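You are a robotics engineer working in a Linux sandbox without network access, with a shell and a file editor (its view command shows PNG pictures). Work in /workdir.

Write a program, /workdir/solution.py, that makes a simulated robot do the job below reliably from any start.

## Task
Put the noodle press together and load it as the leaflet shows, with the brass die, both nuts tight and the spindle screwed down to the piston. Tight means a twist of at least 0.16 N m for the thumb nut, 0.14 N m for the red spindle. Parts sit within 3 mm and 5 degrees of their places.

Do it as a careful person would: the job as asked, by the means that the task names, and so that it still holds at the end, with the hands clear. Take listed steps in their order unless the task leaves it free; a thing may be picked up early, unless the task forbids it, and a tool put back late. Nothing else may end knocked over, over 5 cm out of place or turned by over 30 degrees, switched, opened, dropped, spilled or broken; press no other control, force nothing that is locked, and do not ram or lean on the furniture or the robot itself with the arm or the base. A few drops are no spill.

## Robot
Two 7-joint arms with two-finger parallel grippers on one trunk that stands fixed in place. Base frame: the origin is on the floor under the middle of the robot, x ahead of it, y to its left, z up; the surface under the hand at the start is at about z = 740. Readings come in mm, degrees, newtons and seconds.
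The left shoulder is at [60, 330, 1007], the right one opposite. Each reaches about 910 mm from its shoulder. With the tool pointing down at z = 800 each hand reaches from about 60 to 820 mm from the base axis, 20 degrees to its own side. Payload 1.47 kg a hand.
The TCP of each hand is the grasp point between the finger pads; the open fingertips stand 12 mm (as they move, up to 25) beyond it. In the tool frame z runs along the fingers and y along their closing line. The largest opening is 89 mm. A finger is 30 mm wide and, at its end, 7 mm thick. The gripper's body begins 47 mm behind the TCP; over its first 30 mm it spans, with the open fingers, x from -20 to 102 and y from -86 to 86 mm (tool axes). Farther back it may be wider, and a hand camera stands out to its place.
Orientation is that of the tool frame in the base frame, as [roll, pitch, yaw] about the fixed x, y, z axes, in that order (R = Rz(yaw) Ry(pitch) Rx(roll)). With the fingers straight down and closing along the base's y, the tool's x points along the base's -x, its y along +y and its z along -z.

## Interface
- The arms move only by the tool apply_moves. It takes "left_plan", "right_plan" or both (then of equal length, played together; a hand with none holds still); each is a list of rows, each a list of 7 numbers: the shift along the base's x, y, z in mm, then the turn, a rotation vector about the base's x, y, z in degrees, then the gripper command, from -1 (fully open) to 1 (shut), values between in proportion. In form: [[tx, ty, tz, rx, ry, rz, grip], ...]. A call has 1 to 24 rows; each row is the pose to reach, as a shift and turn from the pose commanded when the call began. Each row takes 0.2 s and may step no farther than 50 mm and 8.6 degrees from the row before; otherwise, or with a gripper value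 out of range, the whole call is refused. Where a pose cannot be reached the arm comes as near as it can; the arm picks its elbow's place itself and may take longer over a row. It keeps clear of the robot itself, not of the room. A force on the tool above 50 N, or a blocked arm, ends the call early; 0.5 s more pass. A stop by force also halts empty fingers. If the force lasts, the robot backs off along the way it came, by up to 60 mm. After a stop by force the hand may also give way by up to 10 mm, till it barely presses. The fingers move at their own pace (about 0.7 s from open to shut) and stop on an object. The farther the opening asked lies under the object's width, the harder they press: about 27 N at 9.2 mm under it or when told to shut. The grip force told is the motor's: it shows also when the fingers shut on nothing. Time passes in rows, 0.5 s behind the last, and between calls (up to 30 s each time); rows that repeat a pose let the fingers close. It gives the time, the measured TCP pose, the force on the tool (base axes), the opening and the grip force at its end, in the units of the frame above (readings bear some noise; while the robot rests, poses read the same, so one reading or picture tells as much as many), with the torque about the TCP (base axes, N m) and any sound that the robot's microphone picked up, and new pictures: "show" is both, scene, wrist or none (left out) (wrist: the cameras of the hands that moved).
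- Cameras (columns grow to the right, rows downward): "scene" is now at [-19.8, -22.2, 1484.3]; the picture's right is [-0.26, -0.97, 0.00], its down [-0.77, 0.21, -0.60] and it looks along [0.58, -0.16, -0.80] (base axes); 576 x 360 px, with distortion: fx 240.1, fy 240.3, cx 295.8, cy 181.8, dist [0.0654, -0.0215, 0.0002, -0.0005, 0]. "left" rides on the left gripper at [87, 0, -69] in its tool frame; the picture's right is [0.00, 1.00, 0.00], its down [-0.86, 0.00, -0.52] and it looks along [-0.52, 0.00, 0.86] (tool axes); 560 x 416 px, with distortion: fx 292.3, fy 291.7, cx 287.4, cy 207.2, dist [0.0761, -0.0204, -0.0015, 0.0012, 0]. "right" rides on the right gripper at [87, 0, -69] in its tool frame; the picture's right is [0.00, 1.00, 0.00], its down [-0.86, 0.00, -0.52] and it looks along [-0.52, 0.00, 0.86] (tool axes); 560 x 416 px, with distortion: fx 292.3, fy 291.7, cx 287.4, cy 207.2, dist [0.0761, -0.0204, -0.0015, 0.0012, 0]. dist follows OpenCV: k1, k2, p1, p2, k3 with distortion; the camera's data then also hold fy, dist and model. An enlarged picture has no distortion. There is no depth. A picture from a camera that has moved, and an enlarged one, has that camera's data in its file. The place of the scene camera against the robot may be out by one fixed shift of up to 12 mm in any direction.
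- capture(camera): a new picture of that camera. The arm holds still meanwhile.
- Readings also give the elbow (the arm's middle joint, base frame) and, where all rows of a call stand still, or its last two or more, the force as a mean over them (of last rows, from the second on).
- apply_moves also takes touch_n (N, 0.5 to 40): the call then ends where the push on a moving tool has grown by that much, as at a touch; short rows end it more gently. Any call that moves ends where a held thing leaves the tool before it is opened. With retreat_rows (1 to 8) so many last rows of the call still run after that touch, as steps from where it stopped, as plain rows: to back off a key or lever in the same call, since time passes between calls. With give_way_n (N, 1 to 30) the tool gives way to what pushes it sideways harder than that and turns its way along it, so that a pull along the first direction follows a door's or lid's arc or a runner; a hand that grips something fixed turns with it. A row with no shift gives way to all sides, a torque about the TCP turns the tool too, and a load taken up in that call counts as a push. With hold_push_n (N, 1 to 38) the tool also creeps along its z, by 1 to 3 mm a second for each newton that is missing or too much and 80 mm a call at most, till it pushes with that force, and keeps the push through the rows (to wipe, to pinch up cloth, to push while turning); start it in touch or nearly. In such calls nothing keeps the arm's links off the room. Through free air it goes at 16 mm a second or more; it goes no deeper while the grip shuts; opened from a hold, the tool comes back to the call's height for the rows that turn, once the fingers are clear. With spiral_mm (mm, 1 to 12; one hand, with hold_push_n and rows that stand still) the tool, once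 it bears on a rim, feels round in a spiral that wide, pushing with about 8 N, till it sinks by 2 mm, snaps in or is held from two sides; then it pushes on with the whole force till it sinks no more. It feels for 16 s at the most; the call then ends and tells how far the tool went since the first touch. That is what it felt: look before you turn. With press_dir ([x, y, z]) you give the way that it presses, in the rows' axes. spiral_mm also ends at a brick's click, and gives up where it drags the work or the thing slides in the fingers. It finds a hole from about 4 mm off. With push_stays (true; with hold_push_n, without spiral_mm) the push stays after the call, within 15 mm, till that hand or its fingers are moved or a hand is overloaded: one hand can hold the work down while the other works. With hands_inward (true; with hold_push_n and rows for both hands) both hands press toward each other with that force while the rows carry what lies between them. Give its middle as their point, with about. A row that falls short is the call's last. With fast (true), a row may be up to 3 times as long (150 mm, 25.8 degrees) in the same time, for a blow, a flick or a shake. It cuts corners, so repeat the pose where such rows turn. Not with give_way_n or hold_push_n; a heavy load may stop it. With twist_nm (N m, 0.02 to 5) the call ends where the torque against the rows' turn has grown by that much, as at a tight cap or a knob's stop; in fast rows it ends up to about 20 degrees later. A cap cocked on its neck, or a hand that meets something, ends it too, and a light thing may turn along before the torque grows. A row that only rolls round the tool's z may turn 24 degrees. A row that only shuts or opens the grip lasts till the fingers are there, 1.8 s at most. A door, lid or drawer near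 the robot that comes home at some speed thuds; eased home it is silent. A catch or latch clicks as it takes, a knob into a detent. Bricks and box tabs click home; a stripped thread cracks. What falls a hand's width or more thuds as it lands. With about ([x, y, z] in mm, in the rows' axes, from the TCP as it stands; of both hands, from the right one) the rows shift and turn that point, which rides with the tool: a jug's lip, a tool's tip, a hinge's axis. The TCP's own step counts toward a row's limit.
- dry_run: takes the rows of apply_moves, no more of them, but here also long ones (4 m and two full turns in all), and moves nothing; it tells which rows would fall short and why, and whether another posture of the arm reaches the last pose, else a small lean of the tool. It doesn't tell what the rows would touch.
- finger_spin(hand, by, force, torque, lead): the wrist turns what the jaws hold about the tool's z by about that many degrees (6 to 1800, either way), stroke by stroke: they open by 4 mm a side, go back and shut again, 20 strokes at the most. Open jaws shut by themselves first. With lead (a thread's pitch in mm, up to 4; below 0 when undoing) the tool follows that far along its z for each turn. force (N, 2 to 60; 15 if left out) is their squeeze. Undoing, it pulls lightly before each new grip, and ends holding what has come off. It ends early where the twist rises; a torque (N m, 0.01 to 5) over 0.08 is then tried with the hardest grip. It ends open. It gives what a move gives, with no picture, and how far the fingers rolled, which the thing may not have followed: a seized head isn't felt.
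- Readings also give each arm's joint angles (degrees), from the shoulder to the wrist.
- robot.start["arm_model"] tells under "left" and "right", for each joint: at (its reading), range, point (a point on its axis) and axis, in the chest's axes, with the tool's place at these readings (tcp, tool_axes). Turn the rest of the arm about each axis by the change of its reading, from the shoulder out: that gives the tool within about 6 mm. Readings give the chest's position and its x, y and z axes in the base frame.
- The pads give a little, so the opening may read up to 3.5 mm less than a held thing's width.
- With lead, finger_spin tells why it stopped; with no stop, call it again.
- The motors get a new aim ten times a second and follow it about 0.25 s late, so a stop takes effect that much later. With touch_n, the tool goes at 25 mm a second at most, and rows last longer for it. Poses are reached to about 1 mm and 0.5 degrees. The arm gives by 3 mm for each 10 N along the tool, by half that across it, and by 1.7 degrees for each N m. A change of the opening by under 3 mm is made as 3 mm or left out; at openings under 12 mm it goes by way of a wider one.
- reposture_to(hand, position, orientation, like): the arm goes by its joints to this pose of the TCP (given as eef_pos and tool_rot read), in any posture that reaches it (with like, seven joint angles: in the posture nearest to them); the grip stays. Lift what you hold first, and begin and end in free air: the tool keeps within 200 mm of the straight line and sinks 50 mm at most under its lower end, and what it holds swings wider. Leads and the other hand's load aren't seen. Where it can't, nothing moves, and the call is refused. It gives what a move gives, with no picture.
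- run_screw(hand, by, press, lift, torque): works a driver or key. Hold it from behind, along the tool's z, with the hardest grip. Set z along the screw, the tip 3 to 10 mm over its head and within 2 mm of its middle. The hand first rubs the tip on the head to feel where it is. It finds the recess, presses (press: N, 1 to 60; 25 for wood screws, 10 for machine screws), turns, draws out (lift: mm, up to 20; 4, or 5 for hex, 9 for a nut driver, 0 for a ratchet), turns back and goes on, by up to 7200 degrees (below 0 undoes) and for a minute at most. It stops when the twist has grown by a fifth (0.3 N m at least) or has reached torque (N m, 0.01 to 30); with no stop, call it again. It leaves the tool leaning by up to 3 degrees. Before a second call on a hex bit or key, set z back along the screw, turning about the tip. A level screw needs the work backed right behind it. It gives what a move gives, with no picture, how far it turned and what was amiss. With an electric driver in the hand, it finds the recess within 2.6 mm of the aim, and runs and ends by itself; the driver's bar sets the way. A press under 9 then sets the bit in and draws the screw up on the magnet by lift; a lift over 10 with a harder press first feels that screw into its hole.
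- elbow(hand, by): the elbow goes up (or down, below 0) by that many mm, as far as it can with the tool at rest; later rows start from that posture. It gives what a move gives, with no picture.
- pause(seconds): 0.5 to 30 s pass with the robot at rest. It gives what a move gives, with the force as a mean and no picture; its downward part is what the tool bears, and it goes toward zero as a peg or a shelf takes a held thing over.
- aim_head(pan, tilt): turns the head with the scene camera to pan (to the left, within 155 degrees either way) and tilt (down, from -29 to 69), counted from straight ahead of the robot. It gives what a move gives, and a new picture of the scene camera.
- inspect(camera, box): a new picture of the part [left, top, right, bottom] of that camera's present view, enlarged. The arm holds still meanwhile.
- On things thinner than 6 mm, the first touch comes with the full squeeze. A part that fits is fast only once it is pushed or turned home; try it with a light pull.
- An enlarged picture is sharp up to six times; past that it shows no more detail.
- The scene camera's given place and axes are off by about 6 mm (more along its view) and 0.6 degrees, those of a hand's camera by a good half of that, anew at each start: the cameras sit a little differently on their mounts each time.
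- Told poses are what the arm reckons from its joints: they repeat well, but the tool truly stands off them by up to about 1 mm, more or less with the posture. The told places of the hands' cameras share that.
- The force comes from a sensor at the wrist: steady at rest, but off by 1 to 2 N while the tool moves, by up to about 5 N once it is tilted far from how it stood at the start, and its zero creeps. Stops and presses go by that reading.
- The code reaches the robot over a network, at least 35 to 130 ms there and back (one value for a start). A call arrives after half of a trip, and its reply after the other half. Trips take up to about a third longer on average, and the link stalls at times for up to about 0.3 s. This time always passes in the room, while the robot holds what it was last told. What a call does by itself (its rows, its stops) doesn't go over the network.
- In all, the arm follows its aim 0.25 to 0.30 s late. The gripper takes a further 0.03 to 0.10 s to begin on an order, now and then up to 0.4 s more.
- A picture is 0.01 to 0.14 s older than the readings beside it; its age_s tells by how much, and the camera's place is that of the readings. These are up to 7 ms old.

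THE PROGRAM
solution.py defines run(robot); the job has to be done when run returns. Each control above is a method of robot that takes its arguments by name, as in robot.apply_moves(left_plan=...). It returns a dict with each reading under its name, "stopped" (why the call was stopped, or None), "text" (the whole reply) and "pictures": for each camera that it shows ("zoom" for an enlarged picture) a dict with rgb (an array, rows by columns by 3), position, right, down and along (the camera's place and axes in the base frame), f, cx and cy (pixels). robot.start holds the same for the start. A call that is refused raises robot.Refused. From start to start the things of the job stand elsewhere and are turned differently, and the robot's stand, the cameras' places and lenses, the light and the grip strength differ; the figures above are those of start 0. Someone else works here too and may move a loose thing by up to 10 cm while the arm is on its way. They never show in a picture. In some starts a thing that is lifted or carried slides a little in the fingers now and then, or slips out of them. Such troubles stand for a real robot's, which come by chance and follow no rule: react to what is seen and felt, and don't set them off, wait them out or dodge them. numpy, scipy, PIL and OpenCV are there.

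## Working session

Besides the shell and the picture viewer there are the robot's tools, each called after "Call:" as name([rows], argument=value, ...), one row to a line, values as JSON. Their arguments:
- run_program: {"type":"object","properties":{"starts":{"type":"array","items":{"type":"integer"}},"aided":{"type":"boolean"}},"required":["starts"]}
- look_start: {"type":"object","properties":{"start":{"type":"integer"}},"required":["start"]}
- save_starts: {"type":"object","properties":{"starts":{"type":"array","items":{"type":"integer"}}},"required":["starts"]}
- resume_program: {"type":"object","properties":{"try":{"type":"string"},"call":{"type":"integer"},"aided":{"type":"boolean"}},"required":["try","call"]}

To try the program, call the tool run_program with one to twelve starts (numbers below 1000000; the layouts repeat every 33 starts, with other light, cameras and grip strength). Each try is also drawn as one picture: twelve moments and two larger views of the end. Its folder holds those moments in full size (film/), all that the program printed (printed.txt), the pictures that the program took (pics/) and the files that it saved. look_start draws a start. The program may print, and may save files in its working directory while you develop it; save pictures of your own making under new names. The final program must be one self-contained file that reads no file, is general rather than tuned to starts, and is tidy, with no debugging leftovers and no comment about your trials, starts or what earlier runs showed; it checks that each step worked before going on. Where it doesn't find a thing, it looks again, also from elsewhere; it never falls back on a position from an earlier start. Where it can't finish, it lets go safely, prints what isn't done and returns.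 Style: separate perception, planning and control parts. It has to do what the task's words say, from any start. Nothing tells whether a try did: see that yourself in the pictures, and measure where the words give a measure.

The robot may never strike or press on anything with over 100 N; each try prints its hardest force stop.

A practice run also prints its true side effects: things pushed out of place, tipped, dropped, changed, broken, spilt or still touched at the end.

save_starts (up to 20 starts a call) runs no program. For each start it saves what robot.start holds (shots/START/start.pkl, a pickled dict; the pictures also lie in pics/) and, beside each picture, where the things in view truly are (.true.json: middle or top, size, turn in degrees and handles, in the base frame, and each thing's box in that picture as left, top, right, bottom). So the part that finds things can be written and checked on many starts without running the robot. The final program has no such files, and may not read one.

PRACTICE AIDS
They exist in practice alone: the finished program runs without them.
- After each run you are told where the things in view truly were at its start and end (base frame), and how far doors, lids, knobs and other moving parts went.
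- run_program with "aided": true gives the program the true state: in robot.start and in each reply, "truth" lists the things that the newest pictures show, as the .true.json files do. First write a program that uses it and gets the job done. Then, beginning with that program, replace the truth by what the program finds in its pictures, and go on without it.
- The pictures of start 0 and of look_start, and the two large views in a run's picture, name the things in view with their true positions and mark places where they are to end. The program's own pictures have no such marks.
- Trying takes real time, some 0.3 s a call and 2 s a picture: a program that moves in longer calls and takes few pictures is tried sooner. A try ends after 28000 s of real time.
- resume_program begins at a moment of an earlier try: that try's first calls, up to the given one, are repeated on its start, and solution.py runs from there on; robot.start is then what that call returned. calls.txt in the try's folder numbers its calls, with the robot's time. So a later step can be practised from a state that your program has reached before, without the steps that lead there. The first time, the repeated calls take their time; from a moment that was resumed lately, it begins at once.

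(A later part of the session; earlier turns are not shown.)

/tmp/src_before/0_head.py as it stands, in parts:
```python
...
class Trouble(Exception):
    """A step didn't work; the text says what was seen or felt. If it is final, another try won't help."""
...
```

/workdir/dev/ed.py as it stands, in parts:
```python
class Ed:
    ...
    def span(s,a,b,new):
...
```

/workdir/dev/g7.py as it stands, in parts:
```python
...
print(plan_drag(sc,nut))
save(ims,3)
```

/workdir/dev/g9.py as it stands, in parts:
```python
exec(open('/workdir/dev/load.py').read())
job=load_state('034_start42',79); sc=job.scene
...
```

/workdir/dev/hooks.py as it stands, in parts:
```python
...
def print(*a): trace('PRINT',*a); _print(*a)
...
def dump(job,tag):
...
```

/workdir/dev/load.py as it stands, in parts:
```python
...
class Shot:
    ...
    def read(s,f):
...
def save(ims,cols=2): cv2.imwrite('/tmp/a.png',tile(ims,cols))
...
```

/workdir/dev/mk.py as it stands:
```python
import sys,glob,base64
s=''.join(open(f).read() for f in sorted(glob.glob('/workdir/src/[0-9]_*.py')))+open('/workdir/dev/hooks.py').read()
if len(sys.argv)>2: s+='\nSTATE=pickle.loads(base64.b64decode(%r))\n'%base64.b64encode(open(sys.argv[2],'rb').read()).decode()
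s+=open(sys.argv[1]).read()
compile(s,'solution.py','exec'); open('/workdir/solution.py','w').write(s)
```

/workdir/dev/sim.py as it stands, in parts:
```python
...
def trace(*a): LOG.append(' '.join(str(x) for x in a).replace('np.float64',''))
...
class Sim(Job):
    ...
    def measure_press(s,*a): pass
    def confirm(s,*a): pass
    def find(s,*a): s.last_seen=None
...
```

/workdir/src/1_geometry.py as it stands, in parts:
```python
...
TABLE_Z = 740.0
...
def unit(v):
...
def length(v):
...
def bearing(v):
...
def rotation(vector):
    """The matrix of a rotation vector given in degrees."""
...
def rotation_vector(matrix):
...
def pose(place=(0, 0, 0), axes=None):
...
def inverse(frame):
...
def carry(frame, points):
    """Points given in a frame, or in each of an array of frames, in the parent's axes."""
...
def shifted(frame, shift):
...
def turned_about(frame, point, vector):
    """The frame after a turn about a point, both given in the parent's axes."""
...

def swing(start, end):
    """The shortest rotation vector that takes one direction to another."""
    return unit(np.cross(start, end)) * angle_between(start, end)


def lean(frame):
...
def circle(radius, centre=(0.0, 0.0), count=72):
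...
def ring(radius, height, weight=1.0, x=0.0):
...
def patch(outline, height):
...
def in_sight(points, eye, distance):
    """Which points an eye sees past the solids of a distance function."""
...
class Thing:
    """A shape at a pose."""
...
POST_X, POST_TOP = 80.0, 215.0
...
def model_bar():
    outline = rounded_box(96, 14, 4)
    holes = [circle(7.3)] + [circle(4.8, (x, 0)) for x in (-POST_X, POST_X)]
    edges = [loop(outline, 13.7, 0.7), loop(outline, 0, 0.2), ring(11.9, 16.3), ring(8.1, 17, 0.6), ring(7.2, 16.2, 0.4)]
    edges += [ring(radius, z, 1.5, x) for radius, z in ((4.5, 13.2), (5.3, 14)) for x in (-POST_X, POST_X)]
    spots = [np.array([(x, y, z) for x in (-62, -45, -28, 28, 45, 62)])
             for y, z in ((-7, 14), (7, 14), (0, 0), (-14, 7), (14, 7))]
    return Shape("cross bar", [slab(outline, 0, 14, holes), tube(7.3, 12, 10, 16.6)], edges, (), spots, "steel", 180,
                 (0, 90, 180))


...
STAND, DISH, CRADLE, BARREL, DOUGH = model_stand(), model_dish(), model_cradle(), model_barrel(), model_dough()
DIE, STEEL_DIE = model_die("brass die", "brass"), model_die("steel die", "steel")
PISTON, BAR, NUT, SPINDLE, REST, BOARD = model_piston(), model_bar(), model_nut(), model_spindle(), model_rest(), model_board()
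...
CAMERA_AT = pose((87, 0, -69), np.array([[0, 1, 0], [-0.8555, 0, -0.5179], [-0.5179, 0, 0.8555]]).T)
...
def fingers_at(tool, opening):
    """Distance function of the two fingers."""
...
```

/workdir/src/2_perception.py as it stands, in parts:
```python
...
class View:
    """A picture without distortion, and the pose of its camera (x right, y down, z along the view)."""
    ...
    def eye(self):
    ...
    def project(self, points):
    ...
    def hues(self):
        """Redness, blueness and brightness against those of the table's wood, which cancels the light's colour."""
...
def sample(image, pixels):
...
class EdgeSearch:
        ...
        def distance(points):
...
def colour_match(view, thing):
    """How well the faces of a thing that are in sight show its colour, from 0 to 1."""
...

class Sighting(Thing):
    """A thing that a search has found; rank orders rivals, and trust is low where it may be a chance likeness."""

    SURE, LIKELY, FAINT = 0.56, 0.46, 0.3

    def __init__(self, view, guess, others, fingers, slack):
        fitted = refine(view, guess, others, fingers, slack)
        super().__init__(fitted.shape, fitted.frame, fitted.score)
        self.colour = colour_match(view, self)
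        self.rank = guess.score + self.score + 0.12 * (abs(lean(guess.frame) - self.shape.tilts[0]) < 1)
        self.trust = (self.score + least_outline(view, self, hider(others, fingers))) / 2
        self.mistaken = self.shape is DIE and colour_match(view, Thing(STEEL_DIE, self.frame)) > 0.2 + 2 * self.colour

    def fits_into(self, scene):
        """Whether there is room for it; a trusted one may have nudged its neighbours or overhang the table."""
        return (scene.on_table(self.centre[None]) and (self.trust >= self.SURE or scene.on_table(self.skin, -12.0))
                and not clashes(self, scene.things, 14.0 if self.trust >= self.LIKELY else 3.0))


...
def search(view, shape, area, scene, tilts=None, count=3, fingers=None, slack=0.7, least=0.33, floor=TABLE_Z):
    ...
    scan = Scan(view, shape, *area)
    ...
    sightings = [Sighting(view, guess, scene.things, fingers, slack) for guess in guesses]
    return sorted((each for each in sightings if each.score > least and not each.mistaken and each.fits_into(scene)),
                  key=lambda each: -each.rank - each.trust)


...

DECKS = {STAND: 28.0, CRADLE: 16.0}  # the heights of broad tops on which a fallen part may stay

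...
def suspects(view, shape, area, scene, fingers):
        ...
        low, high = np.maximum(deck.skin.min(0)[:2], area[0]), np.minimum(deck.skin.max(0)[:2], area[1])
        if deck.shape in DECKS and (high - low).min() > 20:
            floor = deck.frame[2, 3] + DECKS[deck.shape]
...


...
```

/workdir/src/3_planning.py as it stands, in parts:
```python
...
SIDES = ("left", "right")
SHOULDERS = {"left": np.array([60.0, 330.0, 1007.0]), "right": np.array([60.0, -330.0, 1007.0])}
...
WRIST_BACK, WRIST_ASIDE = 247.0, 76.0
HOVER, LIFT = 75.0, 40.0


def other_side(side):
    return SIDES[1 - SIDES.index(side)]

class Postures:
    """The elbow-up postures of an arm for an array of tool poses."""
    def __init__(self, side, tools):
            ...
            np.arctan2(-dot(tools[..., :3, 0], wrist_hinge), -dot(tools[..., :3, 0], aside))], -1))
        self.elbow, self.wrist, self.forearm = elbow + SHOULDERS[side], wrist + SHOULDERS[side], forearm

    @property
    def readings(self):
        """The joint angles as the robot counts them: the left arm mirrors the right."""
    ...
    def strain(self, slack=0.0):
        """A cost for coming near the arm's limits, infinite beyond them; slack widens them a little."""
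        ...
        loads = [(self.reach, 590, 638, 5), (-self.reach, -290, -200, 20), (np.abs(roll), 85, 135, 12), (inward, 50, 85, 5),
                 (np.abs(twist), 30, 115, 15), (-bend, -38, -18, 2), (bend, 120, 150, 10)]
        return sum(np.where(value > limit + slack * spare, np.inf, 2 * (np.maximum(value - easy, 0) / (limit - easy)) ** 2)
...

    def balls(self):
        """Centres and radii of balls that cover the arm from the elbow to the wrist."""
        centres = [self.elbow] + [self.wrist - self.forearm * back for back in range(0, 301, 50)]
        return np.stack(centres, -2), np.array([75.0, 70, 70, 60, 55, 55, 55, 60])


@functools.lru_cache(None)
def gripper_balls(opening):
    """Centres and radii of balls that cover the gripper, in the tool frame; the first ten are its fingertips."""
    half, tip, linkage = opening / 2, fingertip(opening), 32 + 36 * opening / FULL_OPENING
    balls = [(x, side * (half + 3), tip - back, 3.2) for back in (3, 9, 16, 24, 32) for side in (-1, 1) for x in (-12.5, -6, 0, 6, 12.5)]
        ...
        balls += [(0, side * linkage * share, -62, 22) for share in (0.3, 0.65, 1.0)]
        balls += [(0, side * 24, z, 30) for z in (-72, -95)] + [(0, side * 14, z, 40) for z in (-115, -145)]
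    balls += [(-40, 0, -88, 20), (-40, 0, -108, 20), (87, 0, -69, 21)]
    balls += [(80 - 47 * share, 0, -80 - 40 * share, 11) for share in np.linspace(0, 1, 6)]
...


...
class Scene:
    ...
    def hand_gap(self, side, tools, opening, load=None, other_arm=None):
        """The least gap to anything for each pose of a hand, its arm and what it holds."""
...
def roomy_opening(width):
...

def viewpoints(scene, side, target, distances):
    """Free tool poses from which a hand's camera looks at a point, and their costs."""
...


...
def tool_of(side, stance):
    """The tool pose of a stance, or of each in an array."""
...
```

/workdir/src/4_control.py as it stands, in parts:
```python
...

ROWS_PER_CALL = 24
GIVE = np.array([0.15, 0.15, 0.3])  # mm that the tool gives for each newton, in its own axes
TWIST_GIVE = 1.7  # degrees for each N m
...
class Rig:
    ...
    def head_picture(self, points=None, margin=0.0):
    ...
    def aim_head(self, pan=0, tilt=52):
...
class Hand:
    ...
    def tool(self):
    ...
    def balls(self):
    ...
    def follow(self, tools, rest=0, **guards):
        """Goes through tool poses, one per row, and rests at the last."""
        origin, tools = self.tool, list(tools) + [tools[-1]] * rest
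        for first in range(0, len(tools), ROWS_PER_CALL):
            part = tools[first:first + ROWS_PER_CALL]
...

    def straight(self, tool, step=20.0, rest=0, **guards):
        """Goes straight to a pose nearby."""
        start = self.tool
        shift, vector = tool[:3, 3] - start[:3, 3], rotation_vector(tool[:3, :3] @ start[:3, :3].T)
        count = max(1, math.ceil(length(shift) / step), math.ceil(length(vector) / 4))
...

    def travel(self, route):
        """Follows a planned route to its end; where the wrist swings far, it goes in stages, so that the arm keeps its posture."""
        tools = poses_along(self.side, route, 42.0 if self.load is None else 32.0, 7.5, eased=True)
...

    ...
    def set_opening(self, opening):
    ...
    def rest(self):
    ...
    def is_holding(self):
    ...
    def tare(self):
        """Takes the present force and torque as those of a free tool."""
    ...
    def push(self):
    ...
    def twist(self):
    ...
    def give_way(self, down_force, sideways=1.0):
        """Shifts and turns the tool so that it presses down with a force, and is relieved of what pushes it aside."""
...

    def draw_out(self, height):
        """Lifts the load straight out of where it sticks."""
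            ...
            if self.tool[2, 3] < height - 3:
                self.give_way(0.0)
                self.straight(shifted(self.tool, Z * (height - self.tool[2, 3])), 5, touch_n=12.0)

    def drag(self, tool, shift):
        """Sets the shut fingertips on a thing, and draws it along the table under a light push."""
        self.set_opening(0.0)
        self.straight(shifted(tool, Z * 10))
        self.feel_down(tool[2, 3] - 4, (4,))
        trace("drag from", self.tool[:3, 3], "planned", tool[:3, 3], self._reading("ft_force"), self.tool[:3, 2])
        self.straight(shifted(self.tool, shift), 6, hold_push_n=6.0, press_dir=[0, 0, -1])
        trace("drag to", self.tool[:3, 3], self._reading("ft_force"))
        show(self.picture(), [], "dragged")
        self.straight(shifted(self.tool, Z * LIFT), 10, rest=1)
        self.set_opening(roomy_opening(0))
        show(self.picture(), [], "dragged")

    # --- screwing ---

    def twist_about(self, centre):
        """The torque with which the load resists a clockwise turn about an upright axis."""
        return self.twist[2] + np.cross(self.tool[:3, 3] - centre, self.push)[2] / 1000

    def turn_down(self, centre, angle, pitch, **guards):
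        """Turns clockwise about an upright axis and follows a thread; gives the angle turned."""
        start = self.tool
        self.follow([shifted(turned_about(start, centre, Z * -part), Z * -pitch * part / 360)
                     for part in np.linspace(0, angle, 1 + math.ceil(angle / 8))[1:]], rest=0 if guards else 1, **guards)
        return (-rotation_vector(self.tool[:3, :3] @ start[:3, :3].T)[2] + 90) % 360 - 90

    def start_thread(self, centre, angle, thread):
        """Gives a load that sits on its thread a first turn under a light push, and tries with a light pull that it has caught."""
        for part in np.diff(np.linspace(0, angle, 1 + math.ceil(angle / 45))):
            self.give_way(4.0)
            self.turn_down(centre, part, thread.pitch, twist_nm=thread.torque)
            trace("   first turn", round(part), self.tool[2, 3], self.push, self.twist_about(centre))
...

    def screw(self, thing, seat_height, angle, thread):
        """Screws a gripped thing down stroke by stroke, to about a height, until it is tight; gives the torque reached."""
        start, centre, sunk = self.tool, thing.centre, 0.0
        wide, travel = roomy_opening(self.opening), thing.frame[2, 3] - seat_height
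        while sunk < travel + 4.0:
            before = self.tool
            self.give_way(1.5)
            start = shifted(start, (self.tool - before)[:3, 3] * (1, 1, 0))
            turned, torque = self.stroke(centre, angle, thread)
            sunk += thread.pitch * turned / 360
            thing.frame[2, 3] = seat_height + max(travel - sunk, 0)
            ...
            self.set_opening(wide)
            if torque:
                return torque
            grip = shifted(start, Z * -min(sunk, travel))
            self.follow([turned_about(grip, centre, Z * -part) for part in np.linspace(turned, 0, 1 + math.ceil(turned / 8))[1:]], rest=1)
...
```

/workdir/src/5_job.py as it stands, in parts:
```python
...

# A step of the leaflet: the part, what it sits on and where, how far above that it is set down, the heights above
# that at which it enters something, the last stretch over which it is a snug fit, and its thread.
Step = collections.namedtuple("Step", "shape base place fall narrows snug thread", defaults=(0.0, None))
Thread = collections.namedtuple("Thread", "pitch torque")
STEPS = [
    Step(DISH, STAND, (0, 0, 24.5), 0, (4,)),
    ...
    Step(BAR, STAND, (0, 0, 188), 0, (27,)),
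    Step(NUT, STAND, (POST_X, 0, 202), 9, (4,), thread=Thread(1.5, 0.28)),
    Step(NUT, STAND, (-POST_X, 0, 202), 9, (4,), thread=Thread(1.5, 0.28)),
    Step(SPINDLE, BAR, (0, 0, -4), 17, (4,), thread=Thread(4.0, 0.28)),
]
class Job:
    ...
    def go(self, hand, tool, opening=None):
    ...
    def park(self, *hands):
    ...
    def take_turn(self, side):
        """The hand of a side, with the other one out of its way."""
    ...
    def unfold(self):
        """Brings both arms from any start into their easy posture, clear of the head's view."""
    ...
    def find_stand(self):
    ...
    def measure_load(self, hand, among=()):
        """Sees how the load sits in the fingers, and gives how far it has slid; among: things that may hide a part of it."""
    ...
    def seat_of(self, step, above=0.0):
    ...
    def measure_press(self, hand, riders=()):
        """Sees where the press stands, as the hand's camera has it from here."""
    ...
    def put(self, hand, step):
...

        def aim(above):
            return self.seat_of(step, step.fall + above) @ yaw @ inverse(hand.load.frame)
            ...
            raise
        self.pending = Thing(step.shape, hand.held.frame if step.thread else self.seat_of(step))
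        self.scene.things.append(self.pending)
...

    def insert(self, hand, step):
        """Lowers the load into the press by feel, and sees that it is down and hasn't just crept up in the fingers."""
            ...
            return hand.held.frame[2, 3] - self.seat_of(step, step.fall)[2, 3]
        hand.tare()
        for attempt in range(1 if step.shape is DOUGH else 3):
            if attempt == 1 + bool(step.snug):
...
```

View /tmp/a.png

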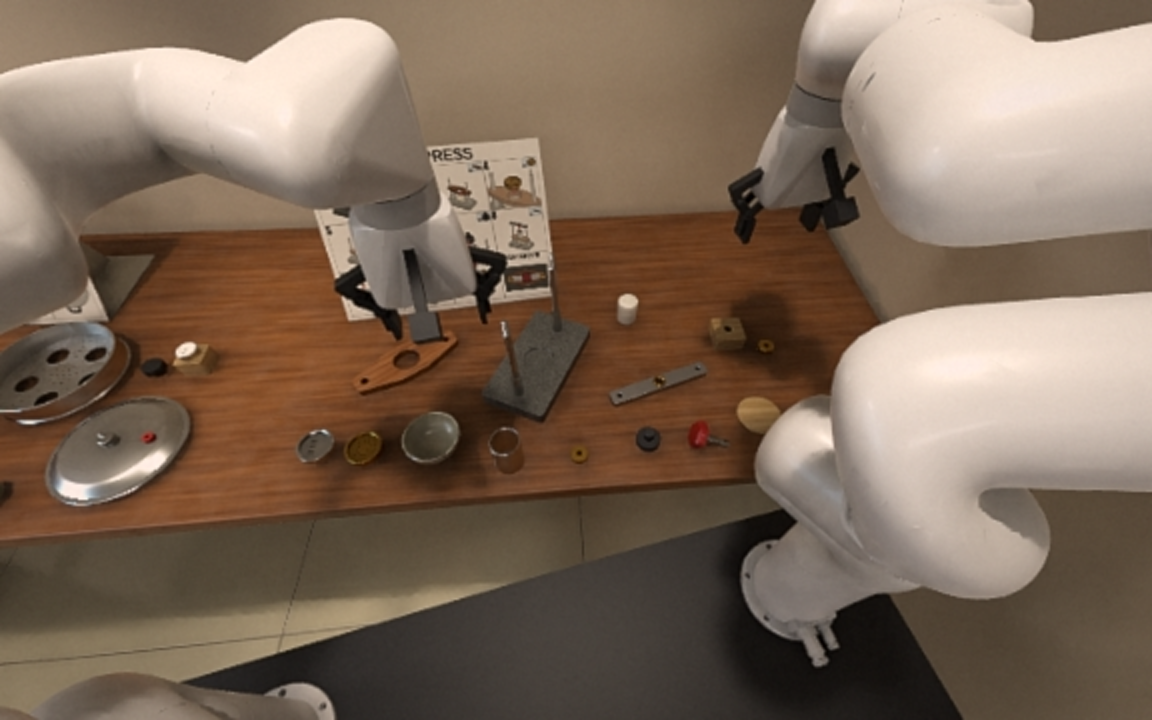

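```bash
cd /workdir && cat > dev/x7.py <<'E'
def run(robot):
    job=Job(robot); job.unfold(); job.find_stand(); rig=job.rig; out=[]
    def keep(view):
        out.append(dict(png=cv2.imencode('.png',view.rgb)[1],cam=(view.camera,view.f,*view.centre),tools={s:h.tool for s,h in job.hands.items()},q={s:h.joints for s,h in job.hands.items()}))
    for side in SIDES:
        s=1 if side=='left' else -1
        h,o=job.hands[side],job.take_turn(other_side(side))
        for st in ((560,330*s,1050,0,0,0),(620,130*s,1020,0,-30,0),(300,0,1050,0,0,0),(520,200*s,1080,40,0,0),(520,200*s,1080,-40,0,0),(520,200*s,1100,70,0,0),(520,100*s,1100,-70,0,0)):
            try:
                job.go(h,tool_of(side,st))
                w=Postures(side,h.tool).wrist; rig.aim_head(bearing(w),30)
                keep(rig.head_picture(w[None],170))
            except Trouble as t: print(st,t)
        job.park(h)
    pickle.dump(out,open('wrist.pkl','wb'))
E
python3 dev/mk.py dev/x7.py
```

```text
(no output)
```

Call:
run_program(starts=[9], aided=true)

```text
start 9: the program ran to its end; ended at 119 s after 69 calls; force stops 0; side effects: none; picture: runs/035_start9/film.png
truly, at the start (base frame, mm): noodle press stand middle [680.0, 150.0, 847.0], turned 91.0 degrees; noodle dish middle [504.0, 202.0, 759.0], turned 75.0 degrees; wooden cradle middle [667.0, 371.0, 748.0], turned 145.0 degrees; brass die middle [472.0, 389.0, 750.0], turned 27.0 degrees; steel barrel middle [697.0, -315.0, 775.0], turned 154.0 degrees; rice dough middle [509.0, 10.0, 766.0], turned 79.0 degrees; piston middle [574.0, -317.0, 757.0], turned 134.0 degrees; cross bar middle [640.0, -146.0, 749.0], turned -94.0 degrees; thumb nut middle [886.0, -66.0, 748.0], turned -154.0 degrees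; thumb nut middle [862.0, 95.0, 748.0], turned 2.0 degrees; red spindle middle [713.0, -22.0, 756.0], turned 74.0 degrees; dough board middle [557.0, -206.0, 742.0], turned -87.0 degrees; spindle rest middle [736.0, -181.0, 755.0], turned -87.0 degrees
truly, at the end (base frame, mm): noodle press stand middle [680.0, 150.0, 847.0], turned 91.0 degrees; noodle dish middle [504.0, 202.0, 759.0], turned 75.0 degrees; wooden cradle middle [667.0, 371.0, 748.0], turned 145.0 degrees; brass die middle [472.0, 389.0, 750.0], turned 27.0 degrees; steel barrel middle [697.0, -315.0, 775.0], turned 154.0 degrees; rice dough middle [509.0, 10.0, 766.0], turned 79.0 degrees; piston middle [574.0, -317.0, 757.0], turned 134.0 degrees; cross bar middle [640.0, -146.0, 749.0], turned -94.0 degrees; thumb nut middle [886.0, -66.0, 748.0], turned -154.0 degrees; thumb nut middle [862.0, 95.0, 748.0], turned 2.0 degrees; red spindle middle [713.0, -22.0, 756.0], turned 74.0 degrees
```

```bash
cd /workdir && export OMP_NUM_THREADS=1 && cat runs/035_start9/printed.txt | cut -c1-150; cat > dev/g10.py <<'E'
exec(open('/workdir/dev/load.py').read())
D=pickle.load(open('/workdir/runs/035_start9/wrist.pkl','rb')); ims=[]
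def newballs(P,tool):
    h=unit(np.cross(P.forearm,tool[:3,2])); a=np.cross(h,tool[:3,2]); s=1
    B=[(P.wrist+s*h*y-P.forearm*b,r) for b,y,r in ((0,0,45),(0,28,45),(0,55,45),(50,40,45),(100,15,45),(150,0,45),(200,0,45),(250,0,45))]
    B+=[(P.wrist-a*38,45),(P.wrist-a*76,45)]
    return np.array([b[0] for b in B]),np.array([b[1] for b in B])
for i,d in enumerate(D):
    v=View(cv2.imdecode(d['png'],1),*d['cam']); im=v.rgb[...,::-1].copy()
    side=min(SIDES,key=lambda s:length(v.project(Postures(s,d['tools'][s]).wrist)-np.array(im.shape[1::-1])/2))
    P=Postures(side,d['tools'][side]); ce,ra=P.balls() if len(sys.argv)>1 else newballs(P,d['tools'][side])
    for c,r in zip(ce,ra):
        n=unit(c-v.eye); u=unit(np.cross(n,Z)); w=np.cross(n,u); D_=length(c-v.eye)
        if D_<200: continue
        pts=c-n*r*r/D_+circle(r*math.sqrt(1-(r/D_)**2))@np.array([u,w]); cv2.polylines(im,[np.round(v.project(pts)).astype(np.int32)],True,(0,200,0),1,cv2.LINE_AA)
    cv2.putText(im,'%d %s %s'%(i,side,np.round(d['q'][side]-P.readings)),(4,14),0,.45,(255,0,0)); ims.append(cv2.resize(im,(480,300)))
save(ims,4)
E
python3 dev/g10.py
```

```text
(no output)
```

View /tmp/a.png

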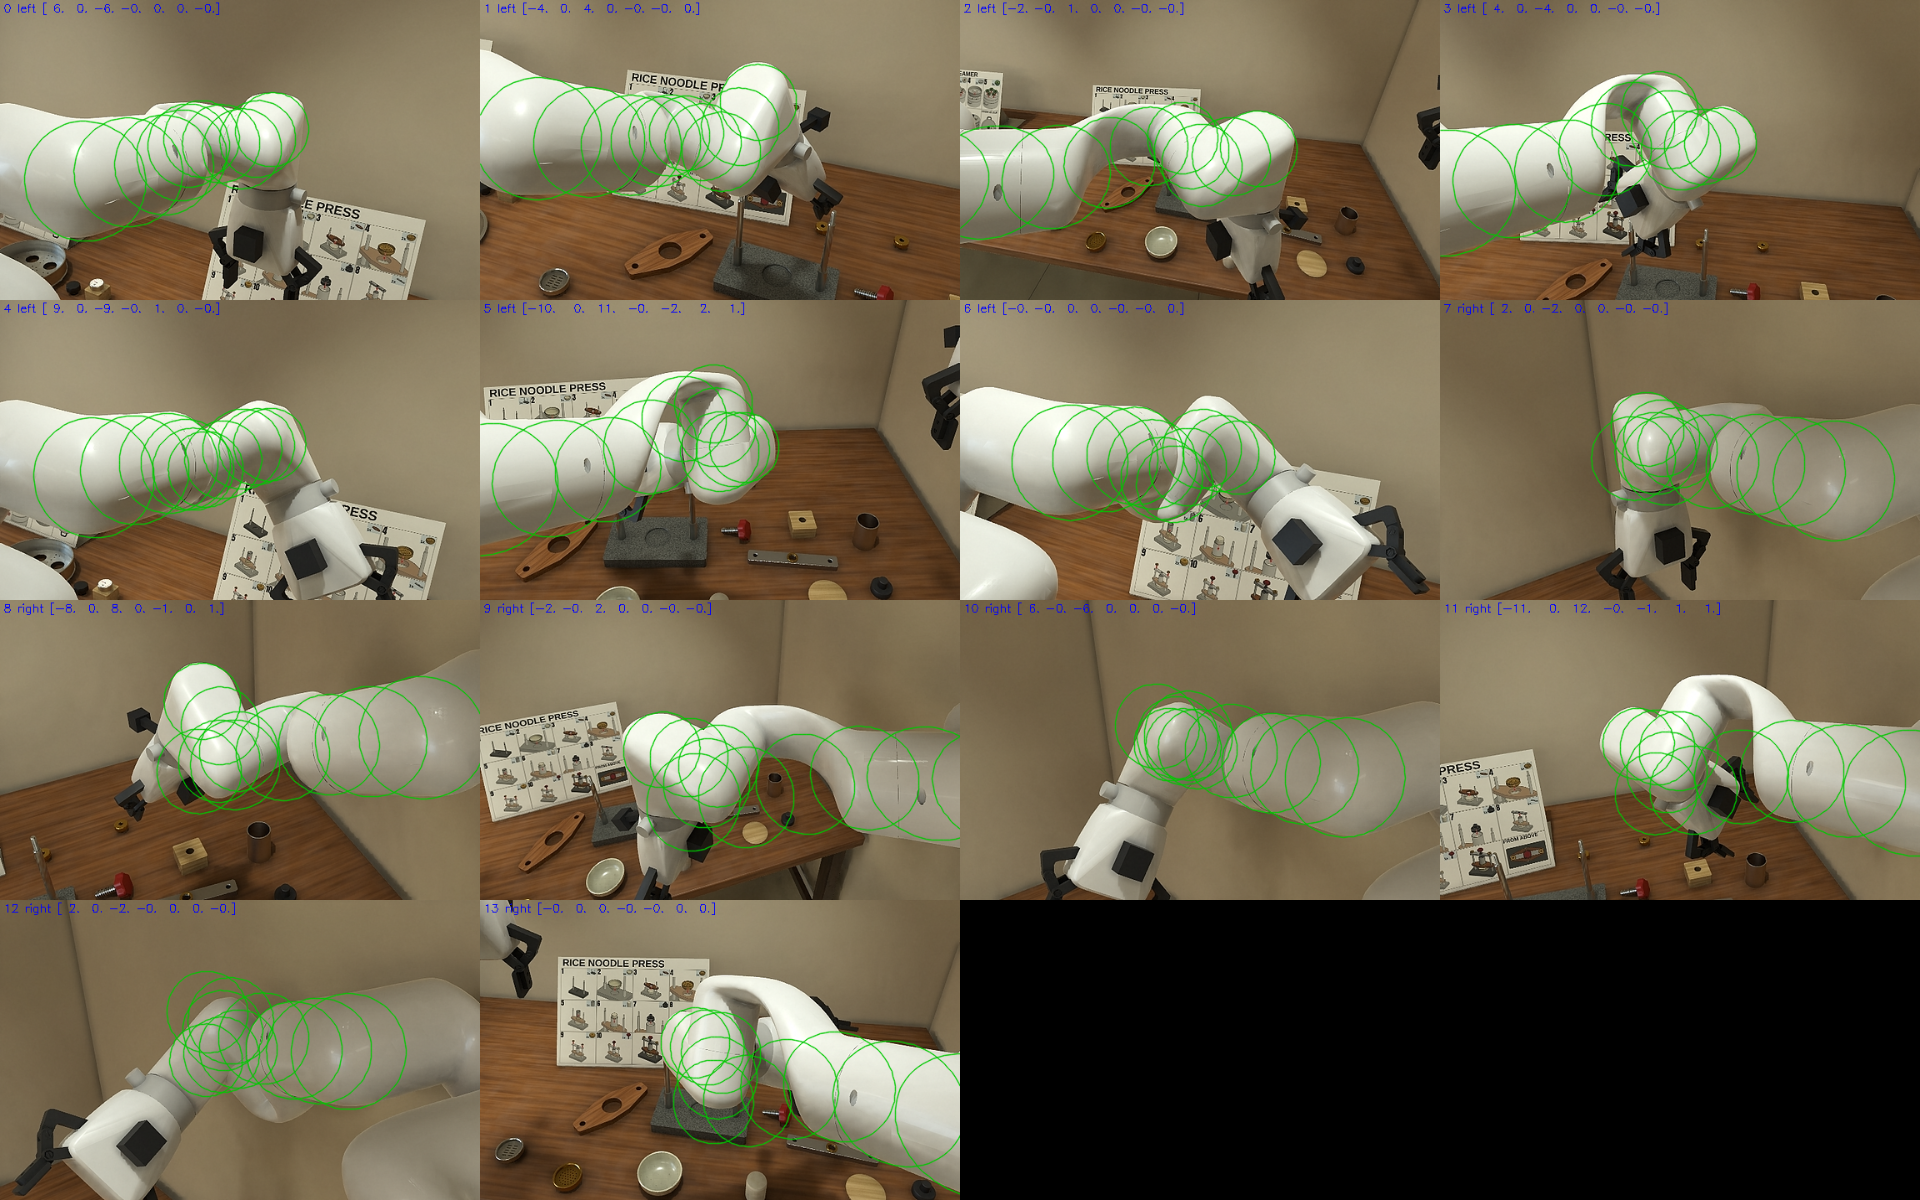

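```bash
cd /workdir && export OMP_NUM_THREADS=1 && python3 - <<'E'
s=open('dev/g10.py').read()
s=s.replace("; s=1\n","; s=1 if P.side=='left' else -1\n").replace("((0,0,45),(0,28,45),(0,55,45),(50,40,45),(100,15,45),(150,0,45),(200,0,45),(250,0,45))","((0,0,45),(0,35,44),(0,70,42),(45,76,34),(85,58,36),(120,22,44),(150,0,48),(195,0,50),(245,0,54))")
s=s.replace("(P.wrist-a*76,45)]","(P.wrist-a*76,45),(carry(tool,(0,50,-168)),14),(carry(tool,(0,-50,-168)),5)]")
s=s.replace("for i,d in enumerate(D):","for i,d in [(k,D[k]) for k in (1,2,3,5,9,11,12,13,0)]:").replace("cv2.resize(im,(480,300))","im").replace("save(ims,4)","save(ims,3)")
open('dev/g10.py','w').write(s)
E
python3 dev/g10.py
```

```text
(no output)
```

View /tmp/a.png

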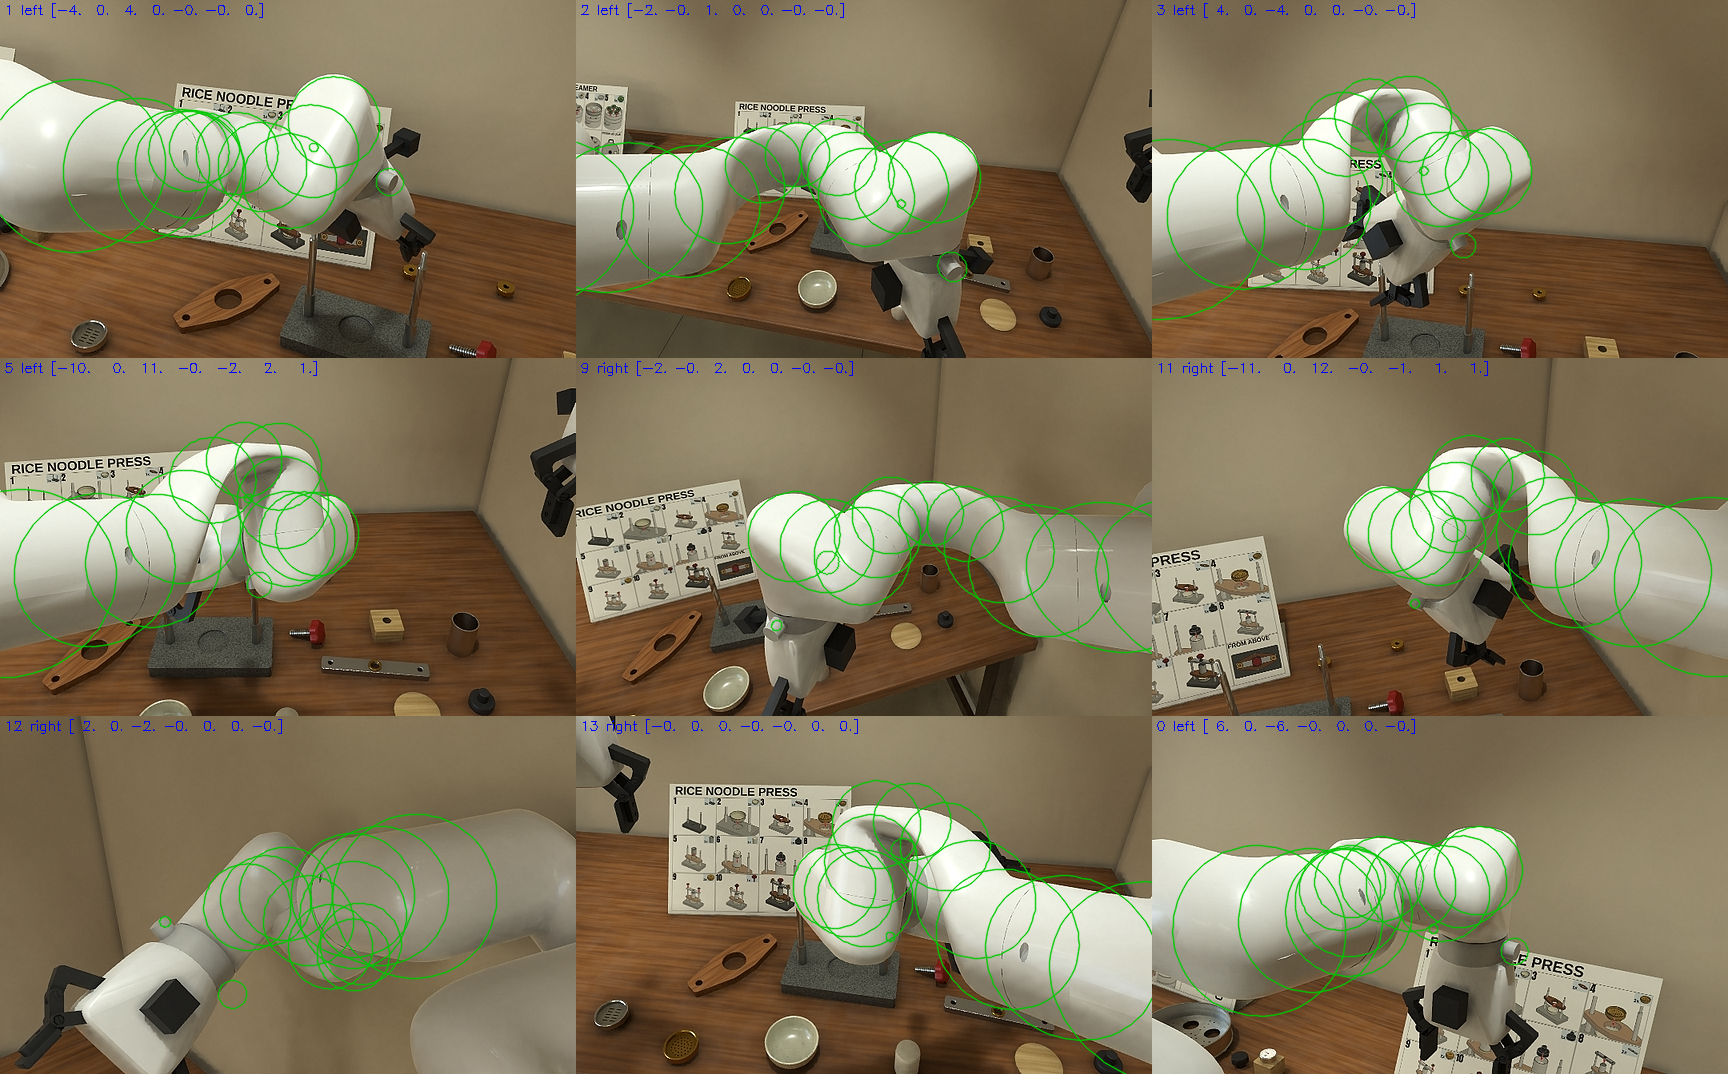

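```bash
cd /workdir && export OMP_NUM_THREADS=1 && cp -r src dev/src_034 && cat > /tmp/e.py <<'E'
import sys; sys.path.insert(0,'/workdir/dev')
from ed import Ed
with Ed('src/1_geometry.py') as e:
    e.r('''def swing(start, end):''','''def stepped(start, end, step, turn_step):
    """Frames on the straight way between two frames, without the first."""
    shift, vector = end[:3, 3] - start[:3, 3], rotation_vector(end[:3, :3] @ start[:3, :3].T)
    count = max(1, math.ceil(length(shift) / step), math.ceil(length(vector) / turn_step))
    return [pose(start[:3, 3] + shift * share, rotation(vector * share) @ start[:3, :3])
            for share in np.arange(1, count + 1) / count]


def swing(start, end):''')
    e.r('''ring(8.1, 17, 0.6), ring(7.2, 16.2, 0.4)]
    edges += [ring(radius, z, 1.5, x) for radius, z in ((4.5, 13.2), (5.3, 14)) for x in (-POST_X, POST_X)]''',
'''ring(8.1, 17, 0.6), ring(7.2, 16.2, 0.4)]
    edges += [ring(radius, z, 1.5, x) for radius, z in ((4.5, 13.2), (5.3, 14)) for x in (-POST_X, POST_X)]
    edges += [ring(radius, 0, 0.5, x) for radius, x in ((4.8, -POST_X), (7.3, 0), (4.8, POST_X))]''')
with Ed('src/2_perception.py') as e:
    e.r('''class Sighting(Thing):''','''def is_mistaken(view, thing):
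    """Whether colours show that a brass die is really the steel one, or that an upturned cross bar has its brass collar up."""
    if thing.shape is BAR and lean(thing.frame) > 150:
        rings = np.array([patch(circle(10, (x, 0), 12), 0) for x in (0, -30, 30)])
        collar, *beside = np.median(sample(view.hues(), view.project(carry(thing.frame, rings)))[..., 1], axis=1)
        return np.mean(beside) - collar > 0.08
    return thing.shape is DIE and colour_match(view, Thing(STEEL_DIE, thing.frame)) > 0.2 + 2 * colour_match(view, thing)


class Sighting(Thing):''')
    e.r('''        self.mistaken = self.shape is DIE and colour_match(view, Thing(STEEL_DIE, self.frame)) > 0.2 + 2 * self.colour\n''','')
    e.r('not each.mistaken and','not is_mistaken(view, each) and')
    e.r('''on which a fallen part may stay''','''on which a small fallen part may stay''')
    e.r('''if deck.shape in DECKS and (high''','''if deck.shape in DECKS and shape.radius < 60 and (high''')
with Ed('src/3_planning.py') as e:
    e.r('''HOVER, LIFT = 75.0, 40.0
''','''HOVER, LIFT = 75.0, 40.0
# Balls that cover the forearm: how far they lie behind the wrist and to its outer side, and their radius.
FOREARM_BALLS = np.array([(0, 0, 54), (0, 32, 50), (0, 62, 47), (45, 70, 40), (85, 55, 42), (120, 20, 50), (150, 0, 54),
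                          (195, 0, 55), (245, 0, 57), (300, 0, 60)], float)
''')
    e.r('''        self.elbow, self.wrist, self.forearm = elbow + SHOULDERS[side], wrist + SHOULDERS[side], forearm
''','''        self.elbow, self.wrist, self.forearm = elbow + SHOULDERS[side], wrist + SHOULDERS[side], forearm
        self.outer_side = wrist_hinge if side == "left" else -wrist_hinge
        self.level_reach = np.linalg.norm(wrist[..., :2], axis=-1)
''')
    e.r('''(bend, 120, 150, 10)]''','''(bend, 120, 150, 10), (-self.level_reach, -170, -110, 10)]''')
    e.span('''        centres = [self.elbow] + [self.wrist''','''

@functools.lru_cache(None)
def gripper_balls''','''        centres = [self.wrist - back * self.forearm + out * self.outer_side for back, out, _ in FOREARM_BALLS]
        return np.stack(centres + [self.elbow], -2), np.append(FOREARM_BALLS[:, 2], 75.0)
''')
    e.r('''[(0, side * 14, z, 40) for z in (-115, -145)]''','''[(0, side * 14, z, 40) for z in (-115, -145)]
        balls += [(0, side * 50, -168, 14)]''')
    e.r('''def viewpoints(scene''','''def plan_lookout(scene, side, tool, opening, load, marks):
    """A pose beside a tool pose from which the hand's camera sees most of some points past the fingers and the load."""
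    fingers, options = fingers_at(np.eye(4), opening), []
    for shift in itertools.product((0, -30, 30, -55, 55), (0, -30, 30, -55, 55), [0]):
        way = np.array([shifted(tool, part) for part in np.linspace(0, shift, 6)])
        local = carry(inverse(way[-1]), marks)
        seen = carry(inverse(CAMERA_AT), local)
        visible = ((np.abs(seen[:, :2]) < seen[:, 2:] * (0.88, 0.65)).all(1)
                   & in_sight(local, CAMERA_AT[:3, 3], lambda points: np.minimum(load.distance(points), fingers(points)) - 5))
        gaps = scene.hand_gap(side, way, opening, load)
        if gaps.min() > min(gaps[0] - 1, 8):
            options.append((Postures(side, way).strain(1.0).max() / 2 + length(shift) / 70 - 12 * visible.mean(), way[-1]))
    trace("lookout", [round(float(c), 1) for c in (options[0][0], min(c for c, _ in options))], min(options, key=lambda option: option[0])[1][:3, 3] - tool[:3, 3])
    return min(options, key=lambda option: option[0])[1]


def viewpoints(scene''')
with Ed('src/4_control.py') as e:
    e.r('''        origin, tools = self.tool, list(tools) + [tools[-1]] * rest
''','''        origin = self.tool
        tools = [each for leg in zip([origin, *tools], tools) for each in stepped(*leg, *LONGEST_ROW)] + [tools[-1]] * rest
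''')
    e.r('''ROWS_PER_CALL = 24
''','''ROWS_PER_CALL, LONGEST_ROW = 24, (49.0, 8.5)
''')
    e.span('''        start = self.tool
        shift, vector = tool[:3, 3]''','''
    def travel''','''        return self.follow(stepped(self.tool, tool, step, 4.0), rest, **guards)
''')
    e.span('''    def draw_out(''','''
    def drag''','''    def dip(self, depth):
        """Sinks by a depth while giving way to the side; tells whether the load then hangs free."""
        bottom = shifted(self.tool, Z * -depth)
        self.straight(bottom, 1.5, touch_n=3.0)
        self.rest()
        for _ in range(7):
            trace("   dip", self.tool[2, 3] - bottom[2, 3], self.push, self.twist)
            if self.tool[2, 3] < bottom[2, 3] + 1.5:
                return self.push[2] < (1.0 if length(self.twist[:2]) > 0.08 else 3.0)
            self.give_way(min(max(self.push[2], 0) + 6.0, 10.0), 1.6)
        return False

    def draw_out(self, height):
        """Sets a load that has caught level again and lifts the tool to a height; tells whether the load has come free."""
        for _ in range(5):
            self.give_way(0.0)
            held = self.held
            if 1.5 < lean(held.frame) < 12:
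                level = turned_about(self.tool, held.centre, swing(held.frame[:3, 2], Z))
                sinking = (held.skin - carry(level, self.load.skin))[:, 2].max()
                self.straight(shifted(level, Z * sinking), 2, touch_n=12.0)
            if not self.straight(shifted(self.tool, Z * max(height - self.tool[2, 3], 0)), 5, touch_n=12.0):
                return True
        return False
''')
    e.span('''        self.give_way(0.0)
        for _ in range(5):
            self.straight(shifted(self.tool, Z * 1.7)''','''    def screw(''','''        self.give_way(0.0)
        start = self.tool[2, 3]
        for _ in range(12):
            self.straight(shifted(self.tool, Z * 1.7), rest=1)
            trace("   pull", self.tool[2, 3], self.push)
            if self.push[2] < -3.0 or self.tool[2, 3] > start + 5:
                break
        if self.push[2] >= -3.0:
            raise Trouble(f"the {self.load.shape.name} doesn't catch its thread")
        self.give_way(0.0)

    def stroke(self, centre, angle, thread, creeps=0):
        """One stroke on a thread, until it is tight or the fingers slip; gives the angle turned and the highest torque.

        It creeps from degree to degree where the torque rises, and for so many steps at its beginning.
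        """
        turned = torque = peak = 0.0
        while turned < angle + (12 if torque > 0.3 * thread.torque else -4):
            if creeps > 0 or torque > 0.25 * thread.torque:
                creep = 2.0 if torque < 0.65 * thread.torque else 1.0
                self.turn_down(centre, creep, thread.pitch)
                turned, creeps = turned + creep, creeps - 1
            else:
                turned += max(self.turn_down(centre, angle - turned, thread.pitch, twist_nm=0.6 * thread.torque), 1.0)
                self.rest()
                creeps = 1
            torque = self.twist_about(centre)
            peak = max(peak, torque)
            trace("   stroke" if creeps == 1 else "   creep", round(turned), "z", self.tool[2, 3], self.push, "twist", torque)
            if peak >= thread.torque or peak > max(thread.enough, torque / 0.7):
                break
        return turned, peak

''')
    e.r('''        """Screws a gripped thing down stroke by stroke, to about a height, until it is tight; gives the torque reached."""
        start, centre, sunk = self.tool, thing.centre, 0.0
''','''        """Screws a gripped thing down stroke by stroke, to about a height, until it is tight; gives the torque reached.

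        Where the fingers slip before the thread's full torque, it takes three strokes in a row that reach enough.
        """
        start, centre, sunk, peaks = self.tool, thing.centre, 0.0, []
''')
    e.r('''            turned, torque = self.stroke(centre, angle, thread)
''','''            turned, peak = self.stroke(centre, angle, thread, 4 if peaks else 0)
            peaks = peaks + [peak] if peak > thread.enough else []
''')
    e.r('''            if torque:
                return torque
''','''            if peak >= thread.torque or len(peaks) == 3:
                return max(peaks)
''')
with Ed('src/5_job.py') as e:
    e.r('''Thread = collections.namedtuple("Thread", "pitch torque")
''','''Thread = collections.namedtuple("Thread", "pitch enough torque", defaults=(0.28,))  # enough, and the torque aimed at, in N m
''')
    e.r('Thread(1.5, 0.28)','Thread(1.5, 0.185)'); e.r('Thread(4.0, 0.28)','Thread(4.0, 0.185)')
    e.r('''# A step of the leaflet''','''NUDGES = [pose((x, y, 0), rotation(Z * yaw)) for x, y, yaw in (  # how a part is offered to the two posts, try by try
    (0, 0, 0), (0, 1.1, 0.8), (0, -1.1, -0.8), (0, 1.1, -0.8), (0, -1.1, 0.8), (2, 0, 0), (-2, 0, 0), (0, 2.2, 0), (0, -2.2, 0))]

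# A step of the leaflet''')
    e.span('''        def aim(above):''','''        self.pending = Thing(step.shape, hand.held.frame if''','''        def aim(above, nudge=NUDGES[0]):
            return self.seat_of(step, step.fall + above) @ nudge @ yaw @ inverse(hand.load.frame)
        self.failed_puts += 1
        self.take_aim(hand, aim(rise))
        hand.straight(aim(rise - 3))
        hand.straight(aim(rise - 7))
        hand.tare()
        try:
            if step.shape in (CRADLE, BAR):
                self.find_posts(hand, functools.partial(aim, rise - 10))
            self.insert(hand, step)
        except Trouble:
            if hand.is_holding() and not hand.draw_out(aim(rise)[2, 3]):
                hand.set_opening(roomy_opening(hand.opening))
            raise
''')
    e.r('''    def insert(self, hand, step):''','''    def take_aim(self, hand, tool):
        """Measures load and press from a tool pose, or from beside it if a broad load would hide the top of the press."""
        if hand.load.shape in (CRADLE, BAR, SPINDLE):
            skin = np.vstack([thing.skin for thing in self.press])
            tool = plan_lookout(self.scene, hand.side, tool, hand.opening, hand.load, skin[skin[:, 2] > TABLE_Z + POST_TOP - 29])
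        self.go(hand, tool)
        if self.measure_load(hand) > 8:
            raise Trouble(f"the {hand.load.shape.name} has slid in the fingers")
        self.measure_press(hand)

    def find_posts(self, hand, aim):
        """Gets the load a little way onto both posts; aim gives the tool's pose just above them for a nudge."""
        for nudge in NUDGES:
            hand.straight(aim(nudge))
            if hand.dip(10.0):
                return
            hand.draw_out(aim(nudge)[2, 3] + 5)
            self.measure_load(hand, self.press)
        raise Trouble(f"the {hand.load.shape.name} doesn't find both posts")

    def insert(self, hand, step):''')
    e.r('''        hand.tare()
        for attempt''','''        for attempt''')
E
python3 /tmp/e.py && sed -i 's/    def confirm(s,\*a): pass/    def confirm(s,*a): pass\n    def find_posts(s,*a): pass/' dev/sim.py && python3 dev/g9.py | head -6 && python3 dev/g8.py | head -32
```

```text
[861.65  93.7  748.45] [679.46 149.77 740.  ] 91.20632899811181
398
-5.4 -5.4 9.8 left (0, 30, 180) 5.5 30 0 0 [ -36.  -91. -247.] 47.0 637
-5.4 -5.4 9.8 left (0, -30, 0) 5.5 30 0 0 [ -36.  -91. -247.] 47.0 637
-7.3 -7.3 3.7 left (0, 30, 180) 5.8 30 5 0 [ -61.  -45. -247.] 54.0 641
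-7.3 -7.3 3.7 left (0, -30, 0) 5.8 30 5 0 [ -61.  -45. -247.] 54.0 641
45 [-0.  1.  0.] [[], [], np.float64(14.1)] room -2.0
45 [ 0. -1.  0.] [[], [], []] room 2.0
45 [-1. -0.  0.] [[], [], np.float64(8.8)] room 27.0
45 [1. 0. 0.] [[], [], np.float64(9.7)] room 30.0
80 [-0.  1.  0.] [[], np.float64(12.6), np.float64(12.2)] room -2.0
80 [ 0. -1.  0.] [[], [], []] room -7.0
80 [-1. -0.  0.] [np.float64(8.8), np.float64(8.2), np.float64(7.8)] room -2.0
80 [1. 0. 0.] [[], [], []] room 19.0
120 [-0.  1.  0.] [np.float64(10.3), np.float64(10.3), np.float64(9.0)] room -2.0
120 [ 0. -1.  0.] [np.float64(10.3), np.float64(10.3), np.float64(8.8)] room -1.0
120 [-1. -0.  0.] [np.float64(8.7), np.float64(8.3), np.float64(7.7)] room -1.0
120 [1. 0. 0.] [[], [], []] room -8.0
160 [-0.  1.  0.] [np.float64(8.9), np.float64(8.9), np.float64(8.0)] room -2.0
160 [ 0. -1.  0.] [np.float64(8.3), np.float64(8.1), np.float64(7.4)] room -5.0
160 [-1. -0.  0.] [np.float64(8.4), np.float64(8.2), np.float64(7.4)] room -1.0
160 [1. 0. 0.] [[], [], []] room -27.0
105 [745. -58. 848.] [[], [], []]
105 [747. -14. 848.] [[], [], []]
105 [ 743. -102.  848.] [[], [], np.float64(5.2)]
105 [701. -56. 848.] [np.float64(3.9), np.float64(3.9), np.float64(3.5)]
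105 [789. -60. 848.] [[], [], []]
113 [725. -23. 848.] [[], [], np.float64(5.4)]
113 [729.  21. 848.] [[], [], []]
113 [721. -67. 848.] [np.float64(4.7), np.float64(4.7), np.float64(4.2)]
113 [681. -19. 848.] [np.float64(3.6), np.float64(3.6), np.float64(3.2)]
113 [768. -27. 848.] [[], [], []]
121 [745. -58. 848.] [[], [], []]
121 [747. -14. 848.] [[], [], []]
121 [ 743. -102.  848.] [[], [], np.float64(5.2)]
121 [701. -56. 848.] [np.float64(3.9), np.float64(3.9), np.float64(3.5)]
121 [789. -60. 848.] [[], [], []]
[(0, 527, -68, -38), (1, 629, -6, -89), (2, 438, 118, -88), (3, 599, -52, -11), (4, 504, -104, -101), (5, 626, 206, 108), (6, 629, 20, 155), (7, 534, 280, -69), (8, 554, -67, -29), (9, 680, 150, 91), (10, 672, 42, -79), (11, 599, 22, -7), (12, 679, 29, -9), (13, 438, -93, -174), (14, 584, -109, -88), (15, 468, -105, 19), (16, 534, 25, -87), (17, 606, 147, -86), (18, 574, -74, 82), (19, 554, 150, -81)]
```

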